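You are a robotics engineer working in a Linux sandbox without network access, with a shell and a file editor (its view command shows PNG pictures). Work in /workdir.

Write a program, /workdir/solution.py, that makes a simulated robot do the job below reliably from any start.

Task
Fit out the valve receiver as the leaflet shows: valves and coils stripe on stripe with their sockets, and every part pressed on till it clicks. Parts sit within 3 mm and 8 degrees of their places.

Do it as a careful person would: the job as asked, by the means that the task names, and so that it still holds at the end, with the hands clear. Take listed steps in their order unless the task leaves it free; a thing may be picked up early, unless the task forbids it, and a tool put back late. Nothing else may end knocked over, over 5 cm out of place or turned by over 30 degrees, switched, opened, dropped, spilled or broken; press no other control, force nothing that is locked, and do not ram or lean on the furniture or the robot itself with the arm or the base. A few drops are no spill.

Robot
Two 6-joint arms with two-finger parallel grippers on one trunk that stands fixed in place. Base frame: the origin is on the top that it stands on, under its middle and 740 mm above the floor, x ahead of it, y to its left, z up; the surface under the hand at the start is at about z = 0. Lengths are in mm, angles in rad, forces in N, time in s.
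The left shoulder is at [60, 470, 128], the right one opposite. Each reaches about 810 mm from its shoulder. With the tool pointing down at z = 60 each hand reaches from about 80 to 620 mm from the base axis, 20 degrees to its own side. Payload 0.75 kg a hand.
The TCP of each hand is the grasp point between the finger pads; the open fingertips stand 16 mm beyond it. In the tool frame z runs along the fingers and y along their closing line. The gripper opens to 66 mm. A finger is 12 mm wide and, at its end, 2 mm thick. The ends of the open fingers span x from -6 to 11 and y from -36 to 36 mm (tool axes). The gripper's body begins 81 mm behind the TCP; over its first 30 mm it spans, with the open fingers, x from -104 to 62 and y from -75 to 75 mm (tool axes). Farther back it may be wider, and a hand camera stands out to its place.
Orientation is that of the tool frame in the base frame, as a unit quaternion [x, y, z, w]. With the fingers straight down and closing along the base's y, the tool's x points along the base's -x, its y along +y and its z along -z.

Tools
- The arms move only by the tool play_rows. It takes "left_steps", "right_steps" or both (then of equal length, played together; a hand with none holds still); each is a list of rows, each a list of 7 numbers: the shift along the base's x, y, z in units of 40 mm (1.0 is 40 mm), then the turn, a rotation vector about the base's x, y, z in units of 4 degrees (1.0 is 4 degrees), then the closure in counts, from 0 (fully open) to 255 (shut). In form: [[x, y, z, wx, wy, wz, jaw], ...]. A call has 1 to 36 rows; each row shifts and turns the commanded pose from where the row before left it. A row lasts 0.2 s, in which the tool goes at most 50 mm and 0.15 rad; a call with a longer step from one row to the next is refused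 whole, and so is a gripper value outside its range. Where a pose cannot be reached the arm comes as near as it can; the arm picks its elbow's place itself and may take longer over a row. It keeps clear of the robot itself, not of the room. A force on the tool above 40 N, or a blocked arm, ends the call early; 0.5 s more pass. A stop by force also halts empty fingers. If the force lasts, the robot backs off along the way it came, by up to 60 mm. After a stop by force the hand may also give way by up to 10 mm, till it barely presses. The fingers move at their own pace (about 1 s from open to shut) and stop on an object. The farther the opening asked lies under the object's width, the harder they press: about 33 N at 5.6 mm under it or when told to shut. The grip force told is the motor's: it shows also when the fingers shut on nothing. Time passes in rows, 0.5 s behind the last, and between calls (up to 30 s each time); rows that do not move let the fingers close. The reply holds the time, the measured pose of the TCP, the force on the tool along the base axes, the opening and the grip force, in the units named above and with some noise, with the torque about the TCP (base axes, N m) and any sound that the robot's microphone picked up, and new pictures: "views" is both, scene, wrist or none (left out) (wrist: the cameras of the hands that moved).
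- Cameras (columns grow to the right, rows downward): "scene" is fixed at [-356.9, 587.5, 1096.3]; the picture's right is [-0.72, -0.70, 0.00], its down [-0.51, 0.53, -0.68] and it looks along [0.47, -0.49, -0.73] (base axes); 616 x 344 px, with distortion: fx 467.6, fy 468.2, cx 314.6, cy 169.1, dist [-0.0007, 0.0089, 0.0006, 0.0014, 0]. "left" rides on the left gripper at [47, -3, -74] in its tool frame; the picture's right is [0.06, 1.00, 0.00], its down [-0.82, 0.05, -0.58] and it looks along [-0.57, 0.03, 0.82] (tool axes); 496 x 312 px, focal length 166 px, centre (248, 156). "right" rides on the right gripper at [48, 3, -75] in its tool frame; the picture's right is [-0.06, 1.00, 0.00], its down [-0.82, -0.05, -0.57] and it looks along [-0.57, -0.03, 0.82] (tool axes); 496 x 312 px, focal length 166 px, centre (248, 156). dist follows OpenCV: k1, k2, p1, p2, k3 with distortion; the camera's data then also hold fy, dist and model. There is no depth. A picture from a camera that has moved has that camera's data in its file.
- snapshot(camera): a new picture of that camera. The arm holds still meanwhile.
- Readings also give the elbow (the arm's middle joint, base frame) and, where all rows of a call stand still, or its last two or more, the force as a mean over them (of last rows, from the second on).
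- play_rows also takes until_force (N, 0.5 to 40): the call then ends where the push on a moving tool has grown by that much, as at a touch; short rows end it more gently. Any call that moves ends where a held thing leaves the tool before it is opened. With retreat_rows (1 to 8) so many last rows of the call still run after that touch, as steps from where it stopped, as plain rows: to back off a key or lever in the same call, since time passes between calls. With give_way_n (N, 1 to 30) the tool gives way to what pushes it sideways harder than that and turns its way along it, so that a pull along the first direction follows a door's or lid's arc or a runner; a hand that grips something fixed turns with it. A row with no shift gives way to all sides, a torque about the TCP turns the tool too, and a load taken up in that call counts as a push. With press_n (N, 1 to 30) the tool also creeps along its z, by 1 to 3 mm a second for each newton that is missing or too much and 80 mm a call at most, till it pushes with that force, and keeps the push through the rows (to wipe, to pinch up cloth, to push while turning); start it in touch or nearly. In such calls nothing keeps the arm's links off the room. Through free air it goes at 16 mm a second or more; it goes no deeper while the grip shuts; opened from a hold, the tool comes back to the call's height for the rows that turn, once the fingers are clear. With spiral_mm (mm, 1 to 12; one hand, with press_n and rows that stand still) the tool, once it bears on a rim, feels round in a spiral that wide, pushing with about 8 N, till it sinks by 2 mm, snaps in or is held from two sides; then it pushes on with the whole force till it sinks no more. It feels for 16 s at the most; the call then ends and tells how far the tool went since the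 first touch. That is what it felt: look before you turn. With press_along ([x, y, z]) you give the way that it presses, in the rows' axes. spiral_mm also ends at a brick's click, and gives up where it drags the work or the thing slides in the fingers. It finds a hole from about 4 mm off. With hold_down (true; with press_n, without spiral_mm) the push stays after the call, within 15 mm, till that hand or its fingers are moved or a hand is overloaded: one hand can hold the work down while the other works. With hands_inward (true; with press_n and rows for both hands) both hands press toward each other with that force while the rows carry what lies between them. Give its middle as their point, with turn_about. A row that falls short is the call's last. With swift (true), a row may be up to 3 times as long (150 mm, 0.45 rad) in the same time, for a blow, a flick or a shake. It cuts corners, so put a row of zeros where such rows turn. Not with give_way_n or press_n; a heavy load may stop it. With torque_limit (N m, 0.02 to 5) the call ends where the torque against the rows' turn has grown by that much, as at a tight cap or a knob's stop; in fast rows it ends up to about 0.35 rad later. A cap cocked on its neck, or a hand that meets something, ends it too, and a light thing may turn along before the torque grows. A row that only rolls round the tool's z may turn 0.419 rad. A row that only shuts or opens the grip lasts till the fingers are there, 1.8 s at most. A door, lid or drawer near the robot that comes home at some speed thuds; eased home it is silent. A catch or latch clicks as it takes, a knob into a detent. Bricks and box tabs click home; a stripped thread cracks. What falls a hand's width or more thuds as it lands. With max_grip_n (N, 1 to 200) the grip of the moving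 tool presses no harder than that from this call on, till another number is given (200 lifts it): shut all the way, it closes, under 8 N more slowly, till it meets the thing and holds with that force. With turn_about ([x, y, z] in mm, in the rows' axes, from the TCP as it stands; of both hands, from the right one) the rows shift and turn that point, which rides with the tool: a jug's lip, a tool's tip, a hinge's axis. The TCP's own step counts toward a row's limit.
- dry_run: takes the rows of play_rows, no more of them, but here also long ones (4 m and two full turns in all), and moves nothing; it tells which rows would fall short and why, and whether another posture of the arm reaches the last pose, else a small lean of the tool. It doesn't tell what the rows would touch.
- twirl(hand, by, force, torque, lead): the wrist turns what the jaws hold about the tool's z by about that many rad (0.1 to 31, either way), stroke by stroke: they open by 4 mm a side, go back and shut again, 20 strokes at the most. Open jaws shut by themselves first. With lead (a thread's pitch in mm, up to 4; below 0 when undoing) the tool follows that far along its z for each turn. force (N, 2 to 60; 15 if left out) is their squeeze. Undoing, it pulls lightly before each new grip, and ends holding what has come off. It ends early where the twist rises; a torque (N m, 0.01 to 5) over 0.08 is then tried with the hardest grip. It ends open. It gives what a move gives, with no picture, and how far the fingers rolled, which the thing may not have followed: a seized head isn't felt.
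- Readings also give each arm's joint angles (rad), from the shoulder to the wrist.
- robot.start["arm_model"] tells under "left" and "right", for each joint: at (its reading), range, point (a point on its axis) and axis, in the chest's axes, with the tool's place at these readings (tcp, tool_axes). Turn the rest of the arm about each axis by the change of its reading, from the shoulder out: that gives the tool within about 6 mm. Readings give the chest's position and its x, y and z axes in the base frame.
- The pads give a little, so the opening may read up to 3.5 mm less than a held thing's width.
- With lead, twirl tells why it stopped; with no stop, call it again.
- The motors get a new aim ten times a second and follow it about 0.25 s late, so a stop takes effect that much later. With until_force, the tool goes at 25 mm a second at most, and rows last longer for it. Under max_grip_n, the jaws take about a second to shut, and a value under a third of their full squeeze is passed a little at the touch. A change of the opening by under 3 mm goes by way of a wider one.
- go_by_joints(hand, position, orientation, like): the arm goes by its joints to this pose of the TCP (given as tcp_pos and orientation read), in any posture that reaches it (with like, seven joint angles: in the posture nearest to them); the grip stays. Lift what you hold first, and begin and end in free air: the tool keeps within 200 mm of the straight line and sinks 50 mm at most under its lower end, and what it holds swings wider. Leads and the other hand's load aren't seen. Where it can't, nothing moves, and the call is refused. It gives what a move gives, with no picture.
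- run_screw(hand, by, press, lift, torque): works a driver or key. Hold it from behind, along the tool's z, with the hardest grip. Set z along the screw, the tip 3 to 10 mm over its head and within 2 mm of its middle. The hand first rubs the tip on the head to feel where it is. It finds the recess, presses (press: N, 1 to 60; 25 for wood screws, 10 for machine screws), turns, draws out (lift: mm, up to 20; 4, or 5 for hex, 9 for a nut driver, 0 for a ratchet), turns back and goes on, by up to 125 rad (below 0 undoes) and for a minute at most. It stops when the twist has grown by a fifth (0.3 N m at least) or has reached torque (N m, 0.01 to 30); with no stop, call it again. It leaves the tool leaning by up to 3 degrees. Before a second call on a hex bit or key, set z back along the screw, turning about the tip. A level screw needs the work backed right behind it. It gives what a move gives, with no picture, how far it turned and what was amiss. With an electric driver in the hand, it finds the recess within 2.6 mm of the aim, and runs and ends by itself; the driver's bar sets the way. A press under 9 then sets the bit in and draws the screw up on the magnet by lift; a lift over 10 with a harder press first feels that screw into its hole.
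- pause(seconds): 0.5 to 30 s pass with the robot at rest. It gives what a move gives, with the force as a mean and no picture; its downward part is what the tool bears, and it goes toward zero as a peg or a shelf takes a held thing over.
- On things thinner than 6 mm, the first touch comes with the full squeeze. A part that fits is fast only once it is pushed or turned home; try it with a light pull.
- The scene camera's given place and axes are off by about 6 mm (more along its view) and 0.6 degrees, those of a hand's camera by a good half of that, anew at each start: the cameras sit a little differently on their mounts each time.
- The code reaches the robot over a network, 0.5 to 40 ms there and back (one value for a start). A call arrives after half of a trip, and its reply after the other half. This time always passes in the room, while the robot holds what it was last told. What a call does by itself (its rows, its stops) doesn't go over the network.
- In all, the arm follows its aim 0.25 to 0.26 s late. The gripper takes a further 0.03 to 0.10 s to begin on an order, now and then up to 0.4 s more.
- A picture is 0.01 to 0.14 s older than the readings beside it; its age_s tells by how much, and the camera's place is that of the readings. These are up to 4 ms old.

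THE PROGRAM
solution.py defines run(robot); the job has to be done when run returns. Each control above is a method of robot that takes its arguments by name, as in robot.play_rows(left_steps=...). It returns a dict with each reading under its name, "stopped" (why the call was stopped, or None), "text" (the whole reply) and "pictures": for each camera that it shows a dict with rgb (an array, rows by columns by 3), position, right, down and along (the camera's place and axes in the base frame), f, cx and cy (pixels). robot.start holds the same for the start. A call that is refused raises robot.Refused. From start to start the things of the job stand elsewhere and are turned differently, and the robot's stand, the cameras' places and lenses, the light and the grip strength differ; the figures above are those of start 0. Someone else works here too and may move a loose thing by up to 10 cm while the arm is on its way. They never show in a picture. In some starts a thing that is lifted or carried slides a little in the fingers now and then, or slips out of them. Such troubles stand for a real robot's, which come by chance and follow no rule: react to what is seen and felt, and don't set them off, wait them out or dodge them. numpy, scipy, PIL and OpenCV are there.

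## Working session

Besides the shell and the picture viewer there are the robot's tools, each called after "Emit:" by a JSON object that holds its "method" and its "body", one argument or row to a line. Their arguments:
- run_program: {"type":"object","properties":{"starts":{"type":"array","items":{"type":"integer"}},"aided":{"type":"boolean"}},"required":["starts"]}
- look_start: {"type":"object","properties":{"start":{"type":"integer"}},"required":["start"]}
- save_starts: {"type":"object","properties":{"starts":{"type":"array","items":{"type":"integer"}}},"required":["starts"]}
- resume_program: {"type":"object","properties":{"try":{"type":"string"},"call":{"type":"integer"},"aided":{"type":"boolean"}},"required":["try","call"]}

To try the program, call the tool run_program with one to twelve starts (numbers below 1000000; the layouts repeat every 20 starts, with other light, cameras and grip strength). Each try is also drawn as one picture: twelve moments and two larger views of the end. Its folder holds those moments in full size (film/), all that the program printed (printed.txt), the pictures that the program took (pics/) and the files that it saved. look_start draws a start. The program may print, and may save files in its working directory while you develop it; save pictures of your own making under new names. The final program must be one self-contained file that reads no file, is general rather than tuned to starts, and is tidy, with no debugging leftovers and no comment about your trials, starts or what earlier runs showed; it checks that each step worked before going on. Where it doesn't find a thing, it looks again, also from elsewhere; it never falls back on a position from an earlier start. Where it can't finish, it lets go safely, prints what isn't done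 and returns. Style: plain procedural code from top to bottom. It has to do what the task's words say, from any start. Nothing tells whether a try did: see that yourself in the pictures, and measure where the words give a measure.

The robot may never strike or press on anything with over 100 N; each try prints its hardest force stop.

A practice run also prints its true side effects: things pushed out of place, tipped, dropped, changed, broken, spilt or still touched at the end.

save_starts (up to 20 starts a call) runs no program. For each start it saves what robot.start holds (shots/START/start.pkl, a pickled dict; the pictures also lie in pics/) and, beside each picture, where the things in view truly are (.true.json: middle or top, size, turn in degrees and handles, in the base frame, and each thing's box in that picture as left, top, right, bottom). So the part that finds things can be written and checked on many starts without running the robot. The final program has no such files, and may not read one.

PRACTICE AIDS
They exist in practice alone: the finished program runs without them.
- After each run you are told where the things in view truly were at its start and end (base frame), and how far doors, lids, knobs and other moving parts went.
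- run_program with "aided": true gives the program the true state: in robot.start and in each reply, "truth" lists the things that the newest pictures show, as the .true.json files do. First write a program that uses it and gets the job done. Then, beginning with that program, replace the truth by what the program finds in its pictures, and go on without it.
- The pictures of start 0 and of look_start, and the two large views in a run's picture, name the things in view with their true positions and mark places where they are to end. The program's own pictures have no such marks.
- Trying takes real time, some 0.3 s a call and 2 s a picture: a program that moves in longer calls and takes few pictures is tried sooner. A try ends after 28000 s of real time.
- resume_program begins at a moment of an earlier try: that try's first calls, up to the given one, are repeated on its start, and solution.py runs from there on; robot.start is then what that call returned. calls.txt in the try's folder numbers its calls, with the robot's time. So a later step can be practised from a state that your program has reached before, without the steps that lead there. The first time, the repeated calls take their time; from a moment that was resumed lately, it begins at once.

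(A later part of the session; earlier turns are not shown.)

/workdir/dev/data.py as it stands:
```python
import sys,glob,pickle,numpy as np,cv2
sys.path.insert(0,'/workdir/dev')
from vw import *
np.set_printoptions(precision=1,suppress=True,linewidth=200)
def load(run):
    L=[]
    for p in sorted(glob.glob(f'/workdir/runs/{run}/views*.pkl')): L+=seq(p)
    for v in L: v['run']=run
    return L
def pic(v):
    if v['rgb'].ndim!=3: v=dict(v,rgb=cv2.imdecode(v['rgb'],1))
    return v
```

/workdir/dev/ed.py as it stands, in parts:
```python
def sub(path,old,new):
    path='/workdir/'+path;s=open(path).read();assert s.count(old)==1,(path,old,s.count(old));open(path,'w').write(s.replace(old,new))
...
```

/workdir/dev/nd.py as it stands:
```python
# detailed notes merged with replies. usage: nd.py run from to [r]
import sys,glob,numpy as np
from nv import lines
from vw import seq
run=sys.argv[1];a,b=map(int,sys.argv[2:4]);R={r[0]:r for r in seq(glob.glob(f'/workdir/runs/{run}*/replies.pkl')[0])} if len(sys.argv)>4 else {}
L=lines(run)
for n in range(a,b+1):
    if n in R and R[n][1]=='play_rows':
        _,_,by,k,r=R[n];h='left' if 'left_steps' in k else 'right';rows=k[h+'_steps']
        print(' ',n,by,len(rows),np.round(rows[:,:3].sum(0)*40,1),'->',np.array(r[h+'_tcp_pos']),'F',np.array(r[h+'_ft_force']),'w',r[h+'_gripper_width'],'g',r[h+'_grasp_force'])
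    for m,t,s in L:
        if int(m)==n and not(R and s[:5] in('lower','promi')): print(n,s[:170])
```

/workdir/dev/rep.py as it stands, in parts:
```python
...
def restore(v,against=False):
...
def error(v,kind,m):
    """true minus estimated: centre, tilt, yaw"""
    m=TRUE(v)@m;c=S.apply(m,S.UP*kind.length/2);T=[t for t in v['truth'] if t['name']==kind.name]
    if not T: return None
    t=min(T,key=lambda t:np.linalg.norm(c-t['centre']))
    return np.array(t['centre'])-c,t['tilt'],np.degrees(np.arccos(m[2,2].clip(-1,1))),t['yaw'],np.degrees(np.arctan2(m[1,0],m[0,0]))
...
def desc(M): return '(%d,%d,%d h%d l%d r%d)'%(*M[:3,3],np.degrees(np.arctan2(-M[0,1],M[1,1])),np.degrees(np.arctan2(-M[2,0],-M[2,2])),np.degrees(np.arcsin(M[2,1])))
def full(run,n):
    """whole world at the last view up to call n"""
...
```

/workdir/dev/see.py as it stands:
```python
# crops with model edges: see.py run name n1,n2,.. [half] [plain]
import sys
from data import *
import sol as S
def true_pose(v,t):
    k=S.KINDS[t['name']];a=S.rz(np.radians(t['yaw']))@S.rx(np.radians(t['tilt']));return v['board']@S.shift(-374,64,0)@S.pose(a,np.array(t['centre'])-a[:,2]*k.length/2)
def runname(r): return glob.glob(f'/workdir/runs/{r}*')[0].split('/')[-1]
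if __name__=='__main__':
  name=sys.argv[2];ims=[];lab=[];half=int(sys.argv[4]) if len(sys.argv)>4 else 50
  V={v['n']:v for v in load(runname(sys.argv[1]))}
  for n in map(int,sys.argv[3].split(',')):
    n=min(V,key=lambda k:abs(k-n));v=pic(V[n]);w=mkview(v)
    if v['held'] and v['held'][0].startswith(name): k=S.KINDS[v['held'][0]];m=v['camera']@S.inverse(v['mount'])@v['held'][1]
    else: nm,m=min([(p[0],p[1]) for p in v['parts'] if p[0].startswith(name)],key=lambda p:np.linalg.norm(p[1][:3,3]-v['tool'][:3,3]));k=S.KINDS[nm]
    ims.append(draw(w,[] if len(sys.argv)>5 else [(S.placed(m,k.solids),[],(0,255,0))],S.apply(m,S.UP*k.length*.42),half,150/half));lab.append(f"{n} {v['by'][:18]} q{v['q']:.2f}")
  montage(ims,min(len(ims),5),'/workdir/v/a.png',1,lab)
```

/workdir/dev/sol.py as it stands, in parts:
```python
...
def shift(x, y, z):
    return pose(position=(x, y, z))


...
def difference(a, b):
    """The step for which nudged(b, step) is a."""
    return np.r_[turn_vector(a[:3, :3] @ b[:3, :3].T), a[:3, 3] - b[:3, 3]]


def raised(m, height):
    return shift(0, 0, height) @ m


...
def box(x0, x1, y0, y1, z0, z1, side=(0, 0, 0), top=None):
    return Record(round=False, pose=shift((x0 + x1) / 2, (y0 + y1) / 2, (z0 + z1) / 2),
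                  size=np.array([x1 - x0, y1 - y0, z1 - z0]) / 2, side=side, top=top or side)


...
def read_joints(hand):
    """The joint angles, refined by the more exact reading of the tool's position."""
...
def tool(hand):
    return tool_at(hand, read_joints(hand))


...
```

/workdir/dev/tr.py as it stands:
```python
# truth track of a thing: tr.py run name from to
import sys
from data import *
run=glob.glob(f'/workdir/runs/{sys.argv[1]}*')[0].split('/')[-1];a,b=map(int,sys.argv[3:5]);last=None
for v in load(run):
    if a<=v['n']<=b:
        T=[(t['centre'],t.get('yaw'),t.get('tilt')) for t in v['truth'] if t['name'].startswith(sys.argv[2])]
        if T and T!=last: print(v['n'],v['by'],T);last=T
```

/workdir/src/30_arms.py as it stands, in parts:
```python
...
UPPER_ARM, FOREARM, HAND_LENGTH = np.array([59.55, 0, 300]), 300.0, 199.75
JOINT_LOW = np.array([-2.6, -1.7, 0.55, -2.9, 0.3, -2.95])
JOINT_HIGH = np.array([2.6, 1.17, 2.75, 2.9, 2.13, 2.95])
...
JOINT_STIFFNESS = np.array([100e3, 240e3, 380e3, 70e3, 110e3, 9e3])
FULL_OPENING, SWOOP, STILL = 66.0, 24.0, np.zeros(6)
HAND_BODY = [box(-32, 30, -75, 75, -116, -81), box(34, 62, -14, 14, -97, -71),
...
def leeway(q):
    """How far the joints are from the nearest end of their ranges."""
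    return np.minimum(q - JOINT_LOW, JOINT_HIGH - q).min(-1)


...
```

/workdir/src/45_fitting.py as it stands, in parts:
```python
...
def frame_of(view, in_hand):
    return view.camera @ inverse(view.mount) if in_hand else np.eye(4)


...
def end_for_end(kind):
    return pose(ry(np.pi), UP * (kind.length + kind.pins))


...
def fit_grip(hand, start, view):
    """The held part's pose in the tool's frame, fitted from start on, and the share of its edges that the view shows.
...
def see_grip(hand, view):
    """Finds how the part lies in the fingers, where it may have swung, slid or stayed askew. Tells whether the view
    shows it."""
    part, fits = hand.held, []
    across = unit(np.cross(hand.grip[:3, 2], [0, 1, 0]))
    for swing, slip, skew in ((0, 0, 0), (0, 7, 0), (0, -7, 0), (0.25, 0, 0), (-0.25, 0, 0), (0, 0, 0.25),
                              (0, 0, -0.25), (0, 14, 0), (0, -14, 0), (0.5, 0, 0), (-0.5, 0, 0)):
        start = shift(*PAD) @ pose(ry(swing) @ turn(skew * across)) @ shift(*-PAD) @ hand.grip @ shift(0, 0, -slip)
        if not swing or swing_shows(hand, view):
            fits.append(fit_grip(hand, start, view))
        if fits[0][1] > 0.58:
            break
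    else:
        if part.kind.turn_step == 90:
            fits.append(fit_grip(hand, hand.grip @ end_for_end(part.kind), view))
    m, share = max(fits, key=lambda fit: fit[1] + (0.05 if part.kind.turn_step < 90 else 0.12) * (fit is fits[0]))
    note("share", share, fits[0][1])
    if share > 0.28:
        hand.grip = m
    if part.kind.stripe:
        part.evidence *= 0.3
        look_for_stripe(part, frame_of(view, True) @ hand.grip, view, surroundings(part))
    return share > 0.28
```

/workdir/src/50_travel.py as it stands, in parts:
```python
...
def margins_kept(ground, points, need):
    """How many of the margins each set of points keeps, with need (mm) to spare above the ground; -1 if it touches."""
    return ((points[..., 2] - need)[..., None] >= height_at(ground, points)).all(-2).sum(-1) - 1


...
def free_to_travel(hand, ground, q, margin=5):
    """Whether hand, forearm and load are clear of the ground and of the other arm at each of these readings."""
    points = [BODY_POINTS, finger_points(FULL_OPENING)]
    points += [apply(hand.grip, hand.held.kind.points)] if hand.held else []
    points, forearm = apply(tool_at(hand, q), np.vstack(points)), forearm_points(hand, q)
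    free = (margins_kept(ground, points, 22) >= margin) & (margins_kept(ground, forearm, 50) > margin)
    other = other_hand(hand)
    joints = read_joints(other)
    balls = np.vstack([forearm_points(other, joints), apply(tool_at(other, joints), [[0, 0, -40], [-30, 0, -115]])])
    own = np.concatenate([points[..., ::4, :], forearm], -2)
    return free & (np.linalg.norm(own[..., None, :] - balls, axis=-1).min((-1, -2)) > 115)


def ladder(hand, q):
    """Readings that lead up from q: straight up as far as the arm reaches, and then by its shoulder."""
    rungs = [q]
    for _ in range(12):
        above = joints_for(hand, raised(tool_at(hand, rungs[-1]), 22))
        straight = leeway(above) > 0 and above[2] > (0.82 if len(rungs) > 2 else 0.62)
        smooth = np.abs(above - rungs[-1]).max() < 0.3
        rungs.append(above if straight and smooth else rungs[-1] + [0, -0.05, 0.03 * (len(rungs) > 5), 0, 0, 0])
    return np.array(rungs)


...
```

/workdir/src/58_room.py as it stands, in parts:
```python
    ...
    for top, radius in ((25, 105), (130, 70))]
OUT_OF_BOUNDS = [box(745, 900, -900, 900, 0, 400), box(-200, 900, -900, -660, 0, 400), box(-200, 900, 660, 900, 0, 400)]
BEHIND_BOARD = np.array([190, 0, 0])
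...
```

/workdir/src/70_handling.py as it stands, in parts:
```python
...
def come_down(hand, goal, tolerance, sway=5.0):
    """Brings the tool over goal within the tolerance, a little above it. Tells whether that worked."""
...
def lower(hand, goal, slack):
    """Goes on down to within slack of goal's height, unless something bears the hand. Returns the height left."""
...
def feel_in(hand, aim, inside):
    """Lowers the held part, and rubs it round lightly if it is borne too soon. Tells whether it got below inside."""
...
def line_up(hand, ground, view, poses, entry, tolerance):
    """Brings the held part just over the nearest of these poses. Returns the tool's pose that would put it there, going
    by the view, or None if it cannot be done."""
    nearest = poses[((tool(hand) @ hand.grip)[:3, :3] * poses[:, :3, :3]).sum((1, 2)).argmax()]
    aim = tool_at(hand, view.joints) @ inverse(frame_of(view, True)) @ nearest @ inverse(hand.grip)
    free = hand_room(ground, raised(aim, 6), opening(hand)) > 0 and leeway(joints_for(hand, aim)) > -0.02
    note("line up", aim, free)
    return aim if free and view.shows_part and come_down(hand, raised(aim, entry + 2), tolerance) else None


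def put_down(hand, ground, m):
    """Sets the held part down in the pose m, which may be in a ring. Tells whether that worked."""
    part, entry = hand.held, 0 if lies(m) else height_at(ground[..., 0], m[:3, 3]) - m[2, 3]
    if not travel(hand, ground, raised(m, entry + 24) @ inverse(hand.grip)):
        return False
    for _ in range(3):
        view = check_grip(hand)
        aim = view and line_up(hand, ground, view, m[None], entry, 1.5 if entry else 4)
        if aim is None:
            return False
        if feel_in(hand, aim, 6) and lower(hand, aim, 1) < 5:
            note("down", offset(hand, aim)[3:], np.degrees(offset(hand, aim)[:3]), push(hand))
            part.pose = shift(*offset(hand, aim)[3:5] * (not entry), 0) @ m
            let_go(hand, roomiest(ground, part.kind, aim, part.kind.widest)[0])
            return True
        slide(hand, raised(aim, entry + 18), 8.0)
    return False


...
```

```bash
cd /workdir/dev; python3 nd.py 024_start61 86 132 r | grep -v -E "swoop|line up|target" | cut -c1-190 | head -64; python3 tr.py 024_start61 "blue crystal" 80 135 | cut -c1-120 | head -12; python3 see.py 024_start61 "blue" 90,98,101,107,116 60
```

```text
  86 rise 3 [ 1.7 -6.2 80.8] -> [157.1  84.3  88.9] F [ 0.   0.1 -3.5] w 62.1 g 0.1
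86 early 1 0
86 choice blue crystal 45.72 right (496,-16,31 h21 l9 r16) 30.62
  87 travel 24 [127.1 337.8 161.5] -> [288.6 414.9 264. ] F [ 4.4 -1.1  3.1] w 62.1 g 0.0
  88 travel 15 [ 192.   397.  -198.5] -> [480.2 -49.3  68.9] F [1.9 2.5 2.2] w 66.2 g 0.0
89 seen [-0.1 0.3 -0.1] [-0.3 -0.5 1.0] stripe 0.00 0.00 0.54
  90 travel 7 [ 14.5  23.1 -11.2] -> [495.3 -27.9  56.7] F [1.2 1.5 2.3] w 31.9 g 0.1
91 seen [0.0 0.2 -0.0] [0.0 0.0 0.0] stripe 0.00 0.00 0.54
91 pick open 32.00 pose [521.8 -1.6 13.8] [-0.92 -0.38 0.00]
  94 lower 3 [ 0.   0.  -2.6] -> [493.9 -25.6  28. ] F [3.  2.5 2.8] w 31.9 g 0.1
  95 set_opening 2 [0. 0. 0.] -> [493.7 -26.2  27.2] F [-9.5 -7.9  0.6] w 20.6 g 33.1
95 shut 20.60 expected 20.00
  96 lift_off 3 [ 0.  0. 20.] -> [492.1 -27.   37.6] F [-5.3 -5.4 -1.6] w 20.1 g 32.4
96 lift [-2.1 -0.5 10.0] -4.00
  97 rise 3 [  6.2   3.5 107. ] -> [500.1 -22.  132.9] F [-0.7 -0.1 -4.1] w 20.1 g 32.8
98    true held [0.8 1.3 -2.5] -68.00 96
98 share 0.37 0.37
98 grip 0.54 20.10 [-26.7 1.1 18.1] [0.99 -0.02 -0.17] stripe 0.00 0.00
  99 travel 12 [-353.1 -141.9 -105.6] -> [ 148.  -164.3   58.1] F [0.3 1.6 3.3] w 19.6 g 32.9
100    true held [1.1 -1.0 -5.1] -91.00 92
100 share 0.27 0.27
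100 grip 0.42 19.60 [-26.7 1.1 18.1] [0.99 -0.02 -0.17] stripe 0.00 0.00
101    true held [2.1 -1.1 -6.1] -91.00 92
101 share 0.27 0.27
101 grip 0.39 19.60 [-26.7 1.1 18.1] [0.99 -0.02 -0.17] stripe 0.00 0.00
  102 travel 13 [12.4 16.8 -9.6] -> [ 160.4 -150.2   43.1] F [-1.5 -5.4 -0.4] w 19.6 g 33.4
103    true held [-0.2 -1.7 -5.3] 179.00 92
103 share 0.23 0.23
103 grip 0.00 19.60 [-26.7 1.1 18.1] [0.99 -0.02 -0.17] stripe 0.00 0.00
104    true held [-1.2 -1.7 -5.3] 179.00 92
104 share 0.24 0.24
104 grip 0.00 19.60 [-26.7 1.1 18.1] [0.99 -0.02 -0.17] stripe 0.00 0.00
  105 travel 32 [  5.4 -15.9  63.2] -> [ 166.2 -162.4  103.3] F [ 1.6  5.  -2.3] w 19.6 g 33.0
  106 travel 9 [ -1.4   0.3 -69.4] -> [ 166.9 -162.5   41.9] F [0.7 0.8 2.5] w 19.6 g 32.6
107    true held [-1.8 0.0 -5.5] 90.00 91
107 share 0.24 0.24
107 grip 0.00 19.60 [-26.7 1.1 18.1] [0.99 -0.02 -0.17] stripe 0.00 0.00
108    true held [-1.8 0.0 -5.5] 90.00 91
108 share 0.26 0.26
108 grip 0.00 19.60 [-26.7 1.1 18.1] [0.99 -0.02 -0.17] stripe 0.00 0.00
  109 travel 26 [-15.1  -5.6   2.9] -> [ 150.5 -168.1   44. ] F [0.8 0.  1.7] w 19.6 g 33.4
110    true held [1.0 -0.6 -5.7] -46.00 89
110 share 0.21 0.21
110 grip 0.29 19.60 [-26.7 1.1 18.1] [0.99 -0.02 -0.17] stripe 0.00 0.00
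111    true held [1.0 -0.6 -6.7] -46.00 89
111 share 0.21 0.21
111 grip 0.24 19.60 [-26.7 1.1 18.1] [0.99 -0.02 -0.17] stripe 0.00 0.00
  112 travel 21 [ -15.8 -145.8    3.5] -> [ 134.5 -314.2   47.6] F [0.8 0.4 3.6] w 19.6 g 32.6
113    true held [0.5 -1.9 -5.3] -136.00 92
113 share 0.22 0.22
113 grip 0.00 19.60 [-26.7 1.1 18.1] [0.99 -0.02 -0.17] stripe 0.00 0.00
114    true held [0.5 -1.9 -5.3] -136.00 92
114 share 0.23 0.23
114 grip 0.00 19.60 [-26.7 1.1 18.1] [0.99 -0.02 -0.17] stripe 0.00 0.00
  115 travel 14 [ 19.7 153.5  -7.2] -> [ 154.3 -161.4   41.4] F [0.  1.2 3.2] w 19.6 g 32.8
  117 lower 3 [ 0.  0. -6.] -> [ 157.9 -160.6   28.3] F [0.2 1.  7.2] w 19.6 g 32.8
  118 lower 3 [ 0.   0.  -4.3] -> [ 157.1 -159.5   24.5] F [-0.9 -0.7  7.7] w 19.6 g 33.0
  119 lower 3 [ 0.   0.  -2.5] -> [ 157.2 -159.1   24.1] F [-1.3 -2.1 15.9] w 19.6 g 33.1
  120 set_opening 2 [0. 0. 0.] -> [ 157.3 -160.5   19.6] F [-0.3 -1.4  1.8] w 66.0 g 0.1
  121 rise 3 [ 5.   5.4 79.7] -> [ 161.4 -158.8   89.3] F [ 1.1 -0.5 -3.8] w 66.0 g 0.1
121 LOST blue crystal [161.7 -148.9 3.3]
  122 travel 7 [-73.1 -55.8  80.5] -> [  92.3 -208.7  176.6] F [1.6 4.5 0.7] w 66.0 g 0.0
  124 travel 22 [ 18.2 -66.5   1.3] -> [ 103.6 -278.2  173.5] F [ 0.3 -0.2 -1.8] w 66.0 g 0.1
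124 !! play_rows stopped in row 22 (right hand): the arm was blocked (upper arm on something outside); the commanded pose is now the measured one None
81 check_grip/put_down [([504.0, -21.0, 14.0], -68.0, 90)]
98 check_grip/pick_up [([511.0, -15.0, 121.0], -68.0, 96)]
100 check_grip/put_down [([155.0, -170.0, 36.0], -91.0, 92)]
101 check_grip/carry_on [([156.0, -170.0, 35.0], -91.0, 92)]
103 check_grip/put_down [([156.0, -165.0, 22.0], 179.0, 92)]
104 check_grip/carry_on [([155.0, -165.0, 22.0], 179.0, 92)]
107 check_grip/put_down [([152.0, -163.0, 23.0], 90.0, 91)]
110 check_grip/put_down [([155.0, -166.0, 22.0], -46.0, 89)]
111 check_grip/carry_on [([155.0, -166.0, 21.0], -46.0, 89)]
113 check_grip/put_down [([135.0, -327.0, 26.0], -136.0, 92)]
123 look_over/survey [([163.0, -162.0, 5.0], -90.0, 90)]
```

View /workdir/v/a.png

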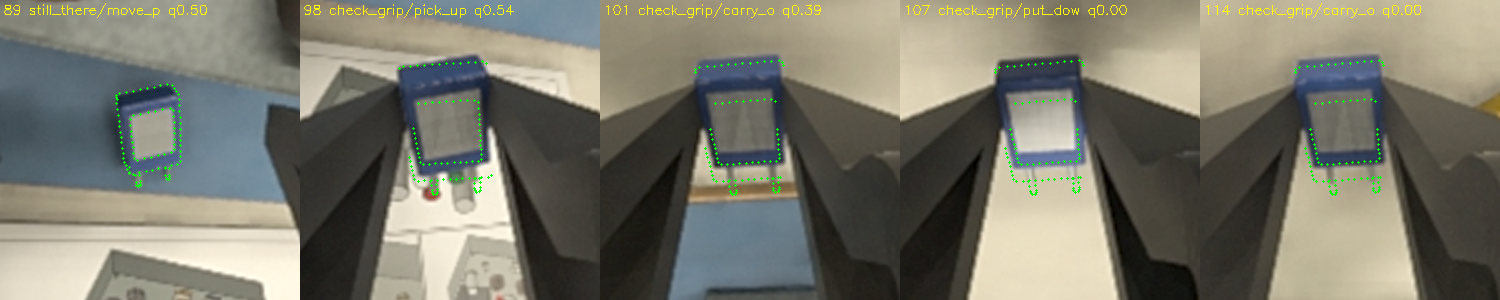

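```bash
cd /workdir; cat src/55_survey.py; grep -h -i "blocked\|stopped in" runs/02*/notes.txt | cut -c1-150 | head; grep "no route" runs/024_start61/notes.txt | cut -c1-200 | head -3; cd dev; python3 - <<'E'
from rep import *
w=full('024_start61',124);h=w.hands['right'];print(S.read_joints(h).round(2).tolist(),w.reading['right_elbow'],desc(S.tool(h)))
E
```

```text
# ---------------------------------------------------------------- choosing where to look from

def view_worth(ground, cameras, mask, points, facing=UP):
    """How well each camera sees each point on a surface with this facing, from 0 to 1, and from which direction."""
    local = apply(inverse(cameras), points)
    depth = np.maximum(local[..., 2], 1)
    column, row = np.moveaxis(local[..., :2] / depth[..., None] * FOCAL + CENTRE, -1, 0)
    free = 1 - mask[row.clip(0, HEIGHT - 1).astype(int), column.clip(0, WIDTH - 1).astype(int)]
    back = cameras[:, None, :3, 3] - points
    for height in (20, 45, 80):
        on_the_way = points + back * (height / np.maximum(back[..., 2:], 1))
        free = free * (on_the_way[..., 2] > height_at(ground[..., 0], on_the_way))
    sharp = np.minimum(230 / np.sqrt(depth * np.linalg.norm(back, axis=2)), 1.15) ** 2
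    return np.float32(free * sharp * np.clip(((unit(back) * facing).sum(-1) - 0.35) / 0.35, 0, 1)), np.float32(unit(back))


def choose_views(hands, ground, points, count, taken=(), facing=UP):
    """Hands and tool poses that together show the points best, beyond what the views already taken show."""
    options = []
    middle, spread = points.mean(0), np.ptp(points, axis=0) / 2 + 140
    for hand in hands:
        random = np.random.default_rng(len(taken))
        places = np.c_[middle[:2] + spread[:2] * random.uniform(-1, 1, (3000, 2)), random.uniform(150, 250, 3000)]
        poses = pose(leaning(random.uniform(-180, 180, 3000), random.uniform(-28, 22, 3000)), places)
        q = joints_for(hand, poses)
        usable = np.nonzero((leeway(q) > 0.08) & (np.abs(q[:, 3]) < 1) & (np.abs(q[:, 5]) < 2.4))[0][:900]
        usable = usable[free_to_travel(hand, ground, q[usable])][:450]
        mask = finger_mask(mount(hand), FULL_OPENING, 10)
        mask[:12] = mask[:, :12] = mask[:, -12:] = 1
        options += [(hand, m, worth, directions) for m, worth, directions
                    in zip(poses[usable], *view_worth(ground, poses[usable] @ mount(hand), mask, points, facing))]
    if not options:
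        return []
    worth, directions = np.array([o[2] for o in options]), np.array([o[3] for o in options])
    fresh, covered, chosen = np.ones_like(worth), np.zeros(len(points)), []
    known = [[result[0] for result in view_worth(ground, view.camera[None], view.mask, points, facing)]
             for view in taken]
    while len(chosen) < count:
        if known:
            seen, seen_from = known.pop()
        else:
            chosen.append(((1 - np.exp(-worth * fresh)) @ np.exp(-covered)).argmax())
            seen, seen_from = worth[chosen[-1]] * fresh[chosen[-1]], directions[chosen[-1]]
        covered += seen
        fresh *= 1 - np.minimum(seen, 0.9) * np.exp(((directions * seen_from).sum(2) - 1) / 0.07)
    return [options[i][:2] for i in chosen]


def look_over(ground, points, count, taken, facing=UP):
    """Takes this many more pictures of the points."""
    stations, views = choose_views(world.hands.values(), ground, points, count, taken, facing), []
    for hand in world.hands.values():
        left = [m for owner, m in stations if owner is hand]
        if left:
            park(other_hand(hand), ground)
        while left:
            joints = joints_for(hand, np.array(left))
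            m = left.pop(np.abs((joints - read_joints(hand)) * [3, 3, 2, 1, 1, 1]).max(1).argmin())
            hand.jaw = 0.0
            if travel(hand, ground, m):
                views.append(look(hand))
        park(hand, ground)
    return views


def table_points(ground, low, high, step):
    """Points where the middle of a part may be, between these corners."""
    places = np.stack(np.meshgrid(*[np.arange(a, b, step) for a, b in zip(low, high)]), -1).reshape(-1, 2)
    heights = height_at(ground[..., 0], places)
    return np.c_[places, heights + 15][heights < SOCKET_TOP + 1]


434 818 !! play_rows stopped in row 2 (right hand): the held thing left the tool; the commanded pose is now the measured one None
338 639 !! play_rows stopped in row 10 (right hand): the held thing left the tool; the commanded pose is now the measured one thud, thud
124 296 !! play_rows stopped in row 22 (right hand): the arm was blocked (upper arm on something outside); the commanded pose is now the measured one 
514 935 no route 5 13 13 [1.37 0.27 1.75 -1.07 1.15 1.75] [1.81 0.09 2.18 -0.79 1.15 -1.03]
514 935 no route 3 13 13 [1.37 0.27 1.75 -1.07 1.15 1.75] [1.81 0.09 2.18 -0.79 1.15 -1.03]
[1.47, -0.73, 2.39, -0.13, 1.22, 0.31] [43.3, -623.4, 390.4] (94,-267,170 h61 l15 r1)
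```

```bash
cd /workdir/dev; python3 - <<'E'
import pickle,glob,numpy as np,cv2
E=[]
for r in sorted(glob.glob('/workdir/runs/02[1-4]*')):
    f=open(r+'/replies.pkl','rb')
    while 1:
        try:x=pickle.load(f)
        except Exception:break
        for s in('left','right'):
            if s+'_elbow' in x[4]: E.append((*x[4][s+'_elbow'],s=='right',x[4][s+'_joint angles'][0],x[4][s+'_joint angles'][1],int(r[-2:]),x[0]))
E=np.array(E);np.set_printoptions(precision=2,suppress=True)
for s in(0,1):
    e=E[E[:,3]==s];e=e[np.unique(e[:,:3].round(-1),axis=0,return_index=True)[1]];print(e[np.argsort(-abs(e[:,1]))[:7]]);print('minx',e[np.argsort(e[:,0])[:3]]);print('shoulder pct',np.percentile(e[:,5],[0,1,5,20]))
a=cv2.imread('/workdir/start0/pics/000_scene.png');cv2.imwrite('/workdir/v/a.png',cv2.resize(a,None,fx=1.6,fy=1.6))
E
ls ../runs/024_start61/film | head -20
```

```text
[[ 88.6  583.   410.8    0.     1.82  -0.6   47.    73.  ]
 [  3.6  557.2  419.1    0.     0.98  -0.54  70.   134.  ]
 [ 72.2  553.4  422.6    0.     1.72  -0.48  50.   350.  ]
 [ 66.9  535.1  427.3    0.     1.66  -0.41  79.    20.  ]
 [ 70.9  533.7  428.8    0.     1.73  -0.41  46.    24.  ]
 [-92.1  533.1  384.7    0.     0.4   -0.76  50.   343.  ]
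 [ 33.3  532.4  426.3    0.     1.17  -0.42  63.   662.  ]]
minx [[-92.1  533.1  384.7    0.     0.4   -0.76  50.   343.  ]
 [-55.5  471.3  409.8    0.     0.    -0.58  72.    26.  ]
 [-50.3  476.3  411.     0.     0.05  -0.56  72.    10.  ]]
shoulder pct [-0.76 -0.48 -0.37  0.14]
[[  43.3  -623.4   390.4     1.      1.47   -0.73   61.    124.  ]
 [ -39.8  -616.3   378.6     1.      0.98   -0.81   47.     27.  ]
 [ -54.   -609.3   375.1     1.      0.9    -0.83   79.     60.  ]
 [  12.1  -608.4   393.8     1.      1.23   -0.7    47.    290.  ]
 [ -45.2  -599.4   383.7     1.      0.87   -0.77   46.     29.  ]
 [ -56.5  -594.3   383.6     1.      0.83   -0.79   69.     27.  ]
 [ -54.8  -590.1   384.1     1.      0.81   -0.78   72.     39.  ]]
minx [[-188.2  -450.2   307.      1.     -0.07   -1.14   48.    588.  ]
 [-185.6  -463.6   309.4     1.     -0.04   -1.13   48.    654.  ]
 [-152.8  -503.5   345.9     1.      0.16   -0.97   59.     72.  ]]
shoulder pct [-1.14 -0.76 -0.43  0.1 ]
00_0s.png
01_44s.png
02_75s.png
03_115s.png
04_189s.png
05_251s.png
06_326s.png
07_404s.png
08_501s.png
09_700s.png
10_863s.png
11_1062s.png
```

View /workdir/v/a.png

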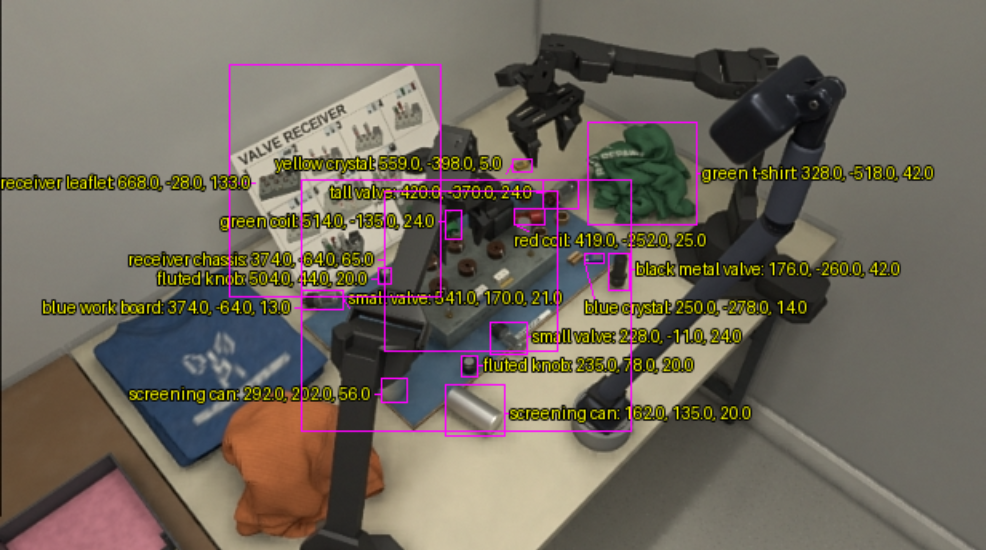

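```bash
cd /workdir; cat > /tmp/e.py <<'E'
import sys;sys.path.insert(0,'/workdir/dev')
from ed import *
A='src/30_arms.py';T='src/50_travel.py';H='src/70_handling.py';F='src/45_fitting.py'
sub(A,'''    """How far the joints are from the nearest end of their ranges."""
    return np.minimum(q - JOINT_LOW, JOINT_HIGH - q).min(-1)
''','''    """How far the joints are from the ends of their ranges, and the elbow from leaning too far out towards a wall."""
    behind = np.minimum(UPPER_ARM[0] * np.cos(q[..., 1]) + UPPER_ARM[2] * np.sin(q[..., 1]), 0)
    elbow = (ELBOW_ROOM + behind * np.abs(np.sin(q[..., 0]))) / 150
    return np.minimum(np.minimum(q - JOINT_LOW, JOINT_HIGH - q).min(-1), elbow)
''')
sub(A,'FULL_OPENING, SWOOP, STILL = 66.0, 24.0, np.zeros(6)','FULL_OPENING, ELBOW_ROOM, SWOOP, STILL = 66.0, 100.0, 24.0, np.zeros(6)')
sub(T,'''    """Readings that lead up from q: straight up as far as the arm reaches, and then by its shoulder."""''','''    """Readings that lead up from q: straight up as far as the arm reaches, and then by its shoulder or its elbow."""''')
sub(T,'''        rungs.append(above if straight and smooth else rungs[-1] + [0, -0.05, 0.03 * (len(rungs) > 5), 0, 0, 0])
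''','''        if not (straight and smooth):
            above = rungs[-1] + [0, -0.05, 0.03 * (len(rungs) > 5), 0, 0, 0]
        if leeway(above) < min(leeway(rungs[-1]), 0):
            above = rungs[-1] + [0, 0, -0.07, 0, 0.07 * (rungs[-1][4] < JOINT_HIGH[4] - 0.07), 0]
        rungs.append(above)
''')
sub(T,'''    free = (margins_kept(ground, points, 22) >= margin) & (margins_kept(ground, forearm, 50) > margin)
''','''    free = (margins_kept(ground, points, 22) >= margin) & (margins_kept(ground, forearm, 50) > margin)
    free &= leeway(q) > -0.08
''')
sub('src/58_room.py','box(-200, 900, -900, -660, 0, 400), box(-200, 900, 660, 900, 0, 400)','box(-200, 900, -900, -640, 0, 400), box(-200, 900, 640, 900, 0, 400)')
sub(H,'''    return aim if free and view.shows_part and come_down(hand, raised(aim, entry + 2), tolerance) else None
''','''    sure = view.shows_part or not entry
    return aim if free and sure and come_down(hand, raised(aim, entry + 2), tolerance) else None
''')
sub(H,'''        if feel_in(hand, aim, 6) and lower(hand, aim, 1) < 5:
''','''        if (not entry or feel_in(hand, aim, 6)) and lower(hand, aim, 1) < (5 if entry else 9):
''')
sub(F,'''            fits.append(fit_grip(hand, hand.grip @ end_for_end(part.kind), view))
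''','''            starts = [hand.grip @ end_for_end(part.kind)] + [shift(0, 0, out) @ hand.grip for out in (3, 6)]
            fits += [fit_grip(hand, start, view) for start in starts]
''')
E
python3 /tmp/e.py; python3 dev/build.py dev/dbg.py; cd dev; python3 - <<'E'
from rep import *
last=None
for v in load(runname('024_start78')):
    for t in v['truth']:
        if t['name']=='green t-shirt' and (last is None or np.abs(np.subtract(t['centre'],last[0])).max()>1): print(last and last[1:],'->',v['n'],v['by'],t['centre'],t.get('top_z'))
        if t['name']=='green t-shirt': last=(t['centre'],v['n'],v['by'])
for v in load(runname('024_start61')):
    if v['n'] in(98,101,107,114):
        hand,view=restore(v);hand.grip=[u for u in load(runname('024_start61')) if u['n']==98][0]['held'][1];g=hand.grip
        print(v['n'],S.see_grip(hand,view),S.difference(hand.grip,g).round(2),error(v,hand.held.kind,S.frame_of(view,True)@hand.grip)[0])
E
cat t_grip.py | head -20; python3 nv.py 024_start78 | cut -c1-100 | sed -n 9,20p
```

```text
None -> 3 meet_receiver/<genexpr> [329.0, -518.0, 42.0] 152.0
(300, 'still_there/move_part') -> 302 still_there/pick_up [333.0, -515.0, 37.0] 125.0
(302, 'still_there/pick_up') -> 310 check_grip/pick_up [332.0, -517.0, 35.0] 125.0
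98 True [ 0.  -0.  -0.   0.   0.6  3. ] [ 0.3 -0.1 -0.2]
101 True [-0.  -0.  -0.   0.2  0.2  6.3] [ 0.7 -0.5 -0.3]
107 True [-0.   0.   0.   0.2 -0.1  6.3] [-0.4 -0.9  0.4]
114 True [-0.  -0.  -0.   0.2  0.1  6.3] [ 0.1 -0.3  0.5]
# in-hand fits against the truth: t_grip.py runs...
from rep import *
R=[];ims=[];lab=[]
for run in sum([runs(p) for p in sys.argv[1:]],[]):
    for v in load(run):
        if not v['held']: continue
        hand,view=restore(v);k=hand.held.kind
        shows=S.see_grip(hand,view);m=S.frame_of(view,True)@hand.grip;e=error(v,k,m)
        if e is None or np.linalg.norm(e[0])>60: continue
        R.append((np.linalg.norm(e[0]),abs(e[1]-e[2])))
        if R[-1][0]>6 or R[-1][1]>6:
            print(run[-2:],v['n'],k.name,v['by'][11:],'q%.2f'%v['q'],shows,e[0],e[1],round(e[2]))
            ims.append(draw(view,[(S.placed(m,k.solids),[],(0,255,0))],S.apply(m,S.UP*k.length*.4),60,2));lab.append(f"{run[-2:]} {v['n']}")
R=np.array(R);print(len(R),np.percentile(R,[50,90,98],axis=0).T)
if ims: montage(ims[:18],6,'/workdir/v/a.png',1,lab)
161 screeni 2l: . . o66ssl shut-3^^ g |174 FIT2 g sslllllllllll!pO . left[-0.5 0.4 -1.5] #3
194 screeni 5l: . . o66ssl shut-2^ g |205 FIT5 g sslllllllllll!pO . left[-0.7 2.2 -0.5] #4
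226 red coi 29l: .05
228 LOST red coil [254.4 34.1 23.6] P240(0.84) P246(0.86)
246 red coi 33l: . . o37sll shut-1^^ g |259 ring21 g ssllll down
270 red coi 11l: .
273 red coi 10l: .54 .53 o65ssl shut-2^ g |284 FIT10 g sslll!pO . left[-2.0 -0.5 0.1] #5
297 green c 12r: . . o62ssll shut-0^ g |310 ring14 g sslll down
320 green c 1l: .
323 green c 1l: . .54 o65ssl shut-1^ g |334 FIT1 g ssllll!pO . left[0.6 -0.1 -1.7] #6
347 tall va 18r: .
350 tall va 18r: . . o66sll shut-2^^ g |362 ring16 g slllll down
```

```bash
cd /workdir/dev; timeout 500 python3 t_grip.py 024_start6 2>&1 | tail -12 | cut -c1-160;  timeout 300 python3 fake.py 1 2>&1 | tail -3 | cut -c1-200
```

```text
64 71 black metal valve put_down q0.44 True [ 3.5 -6.5  8.1] 7 27
173 [[1.3 2.6 4.1]
 [0.5 1.2 2.7]]
Every part is pressed home.
real 132 cpu 156 calls 486 views 112 seated 12
```

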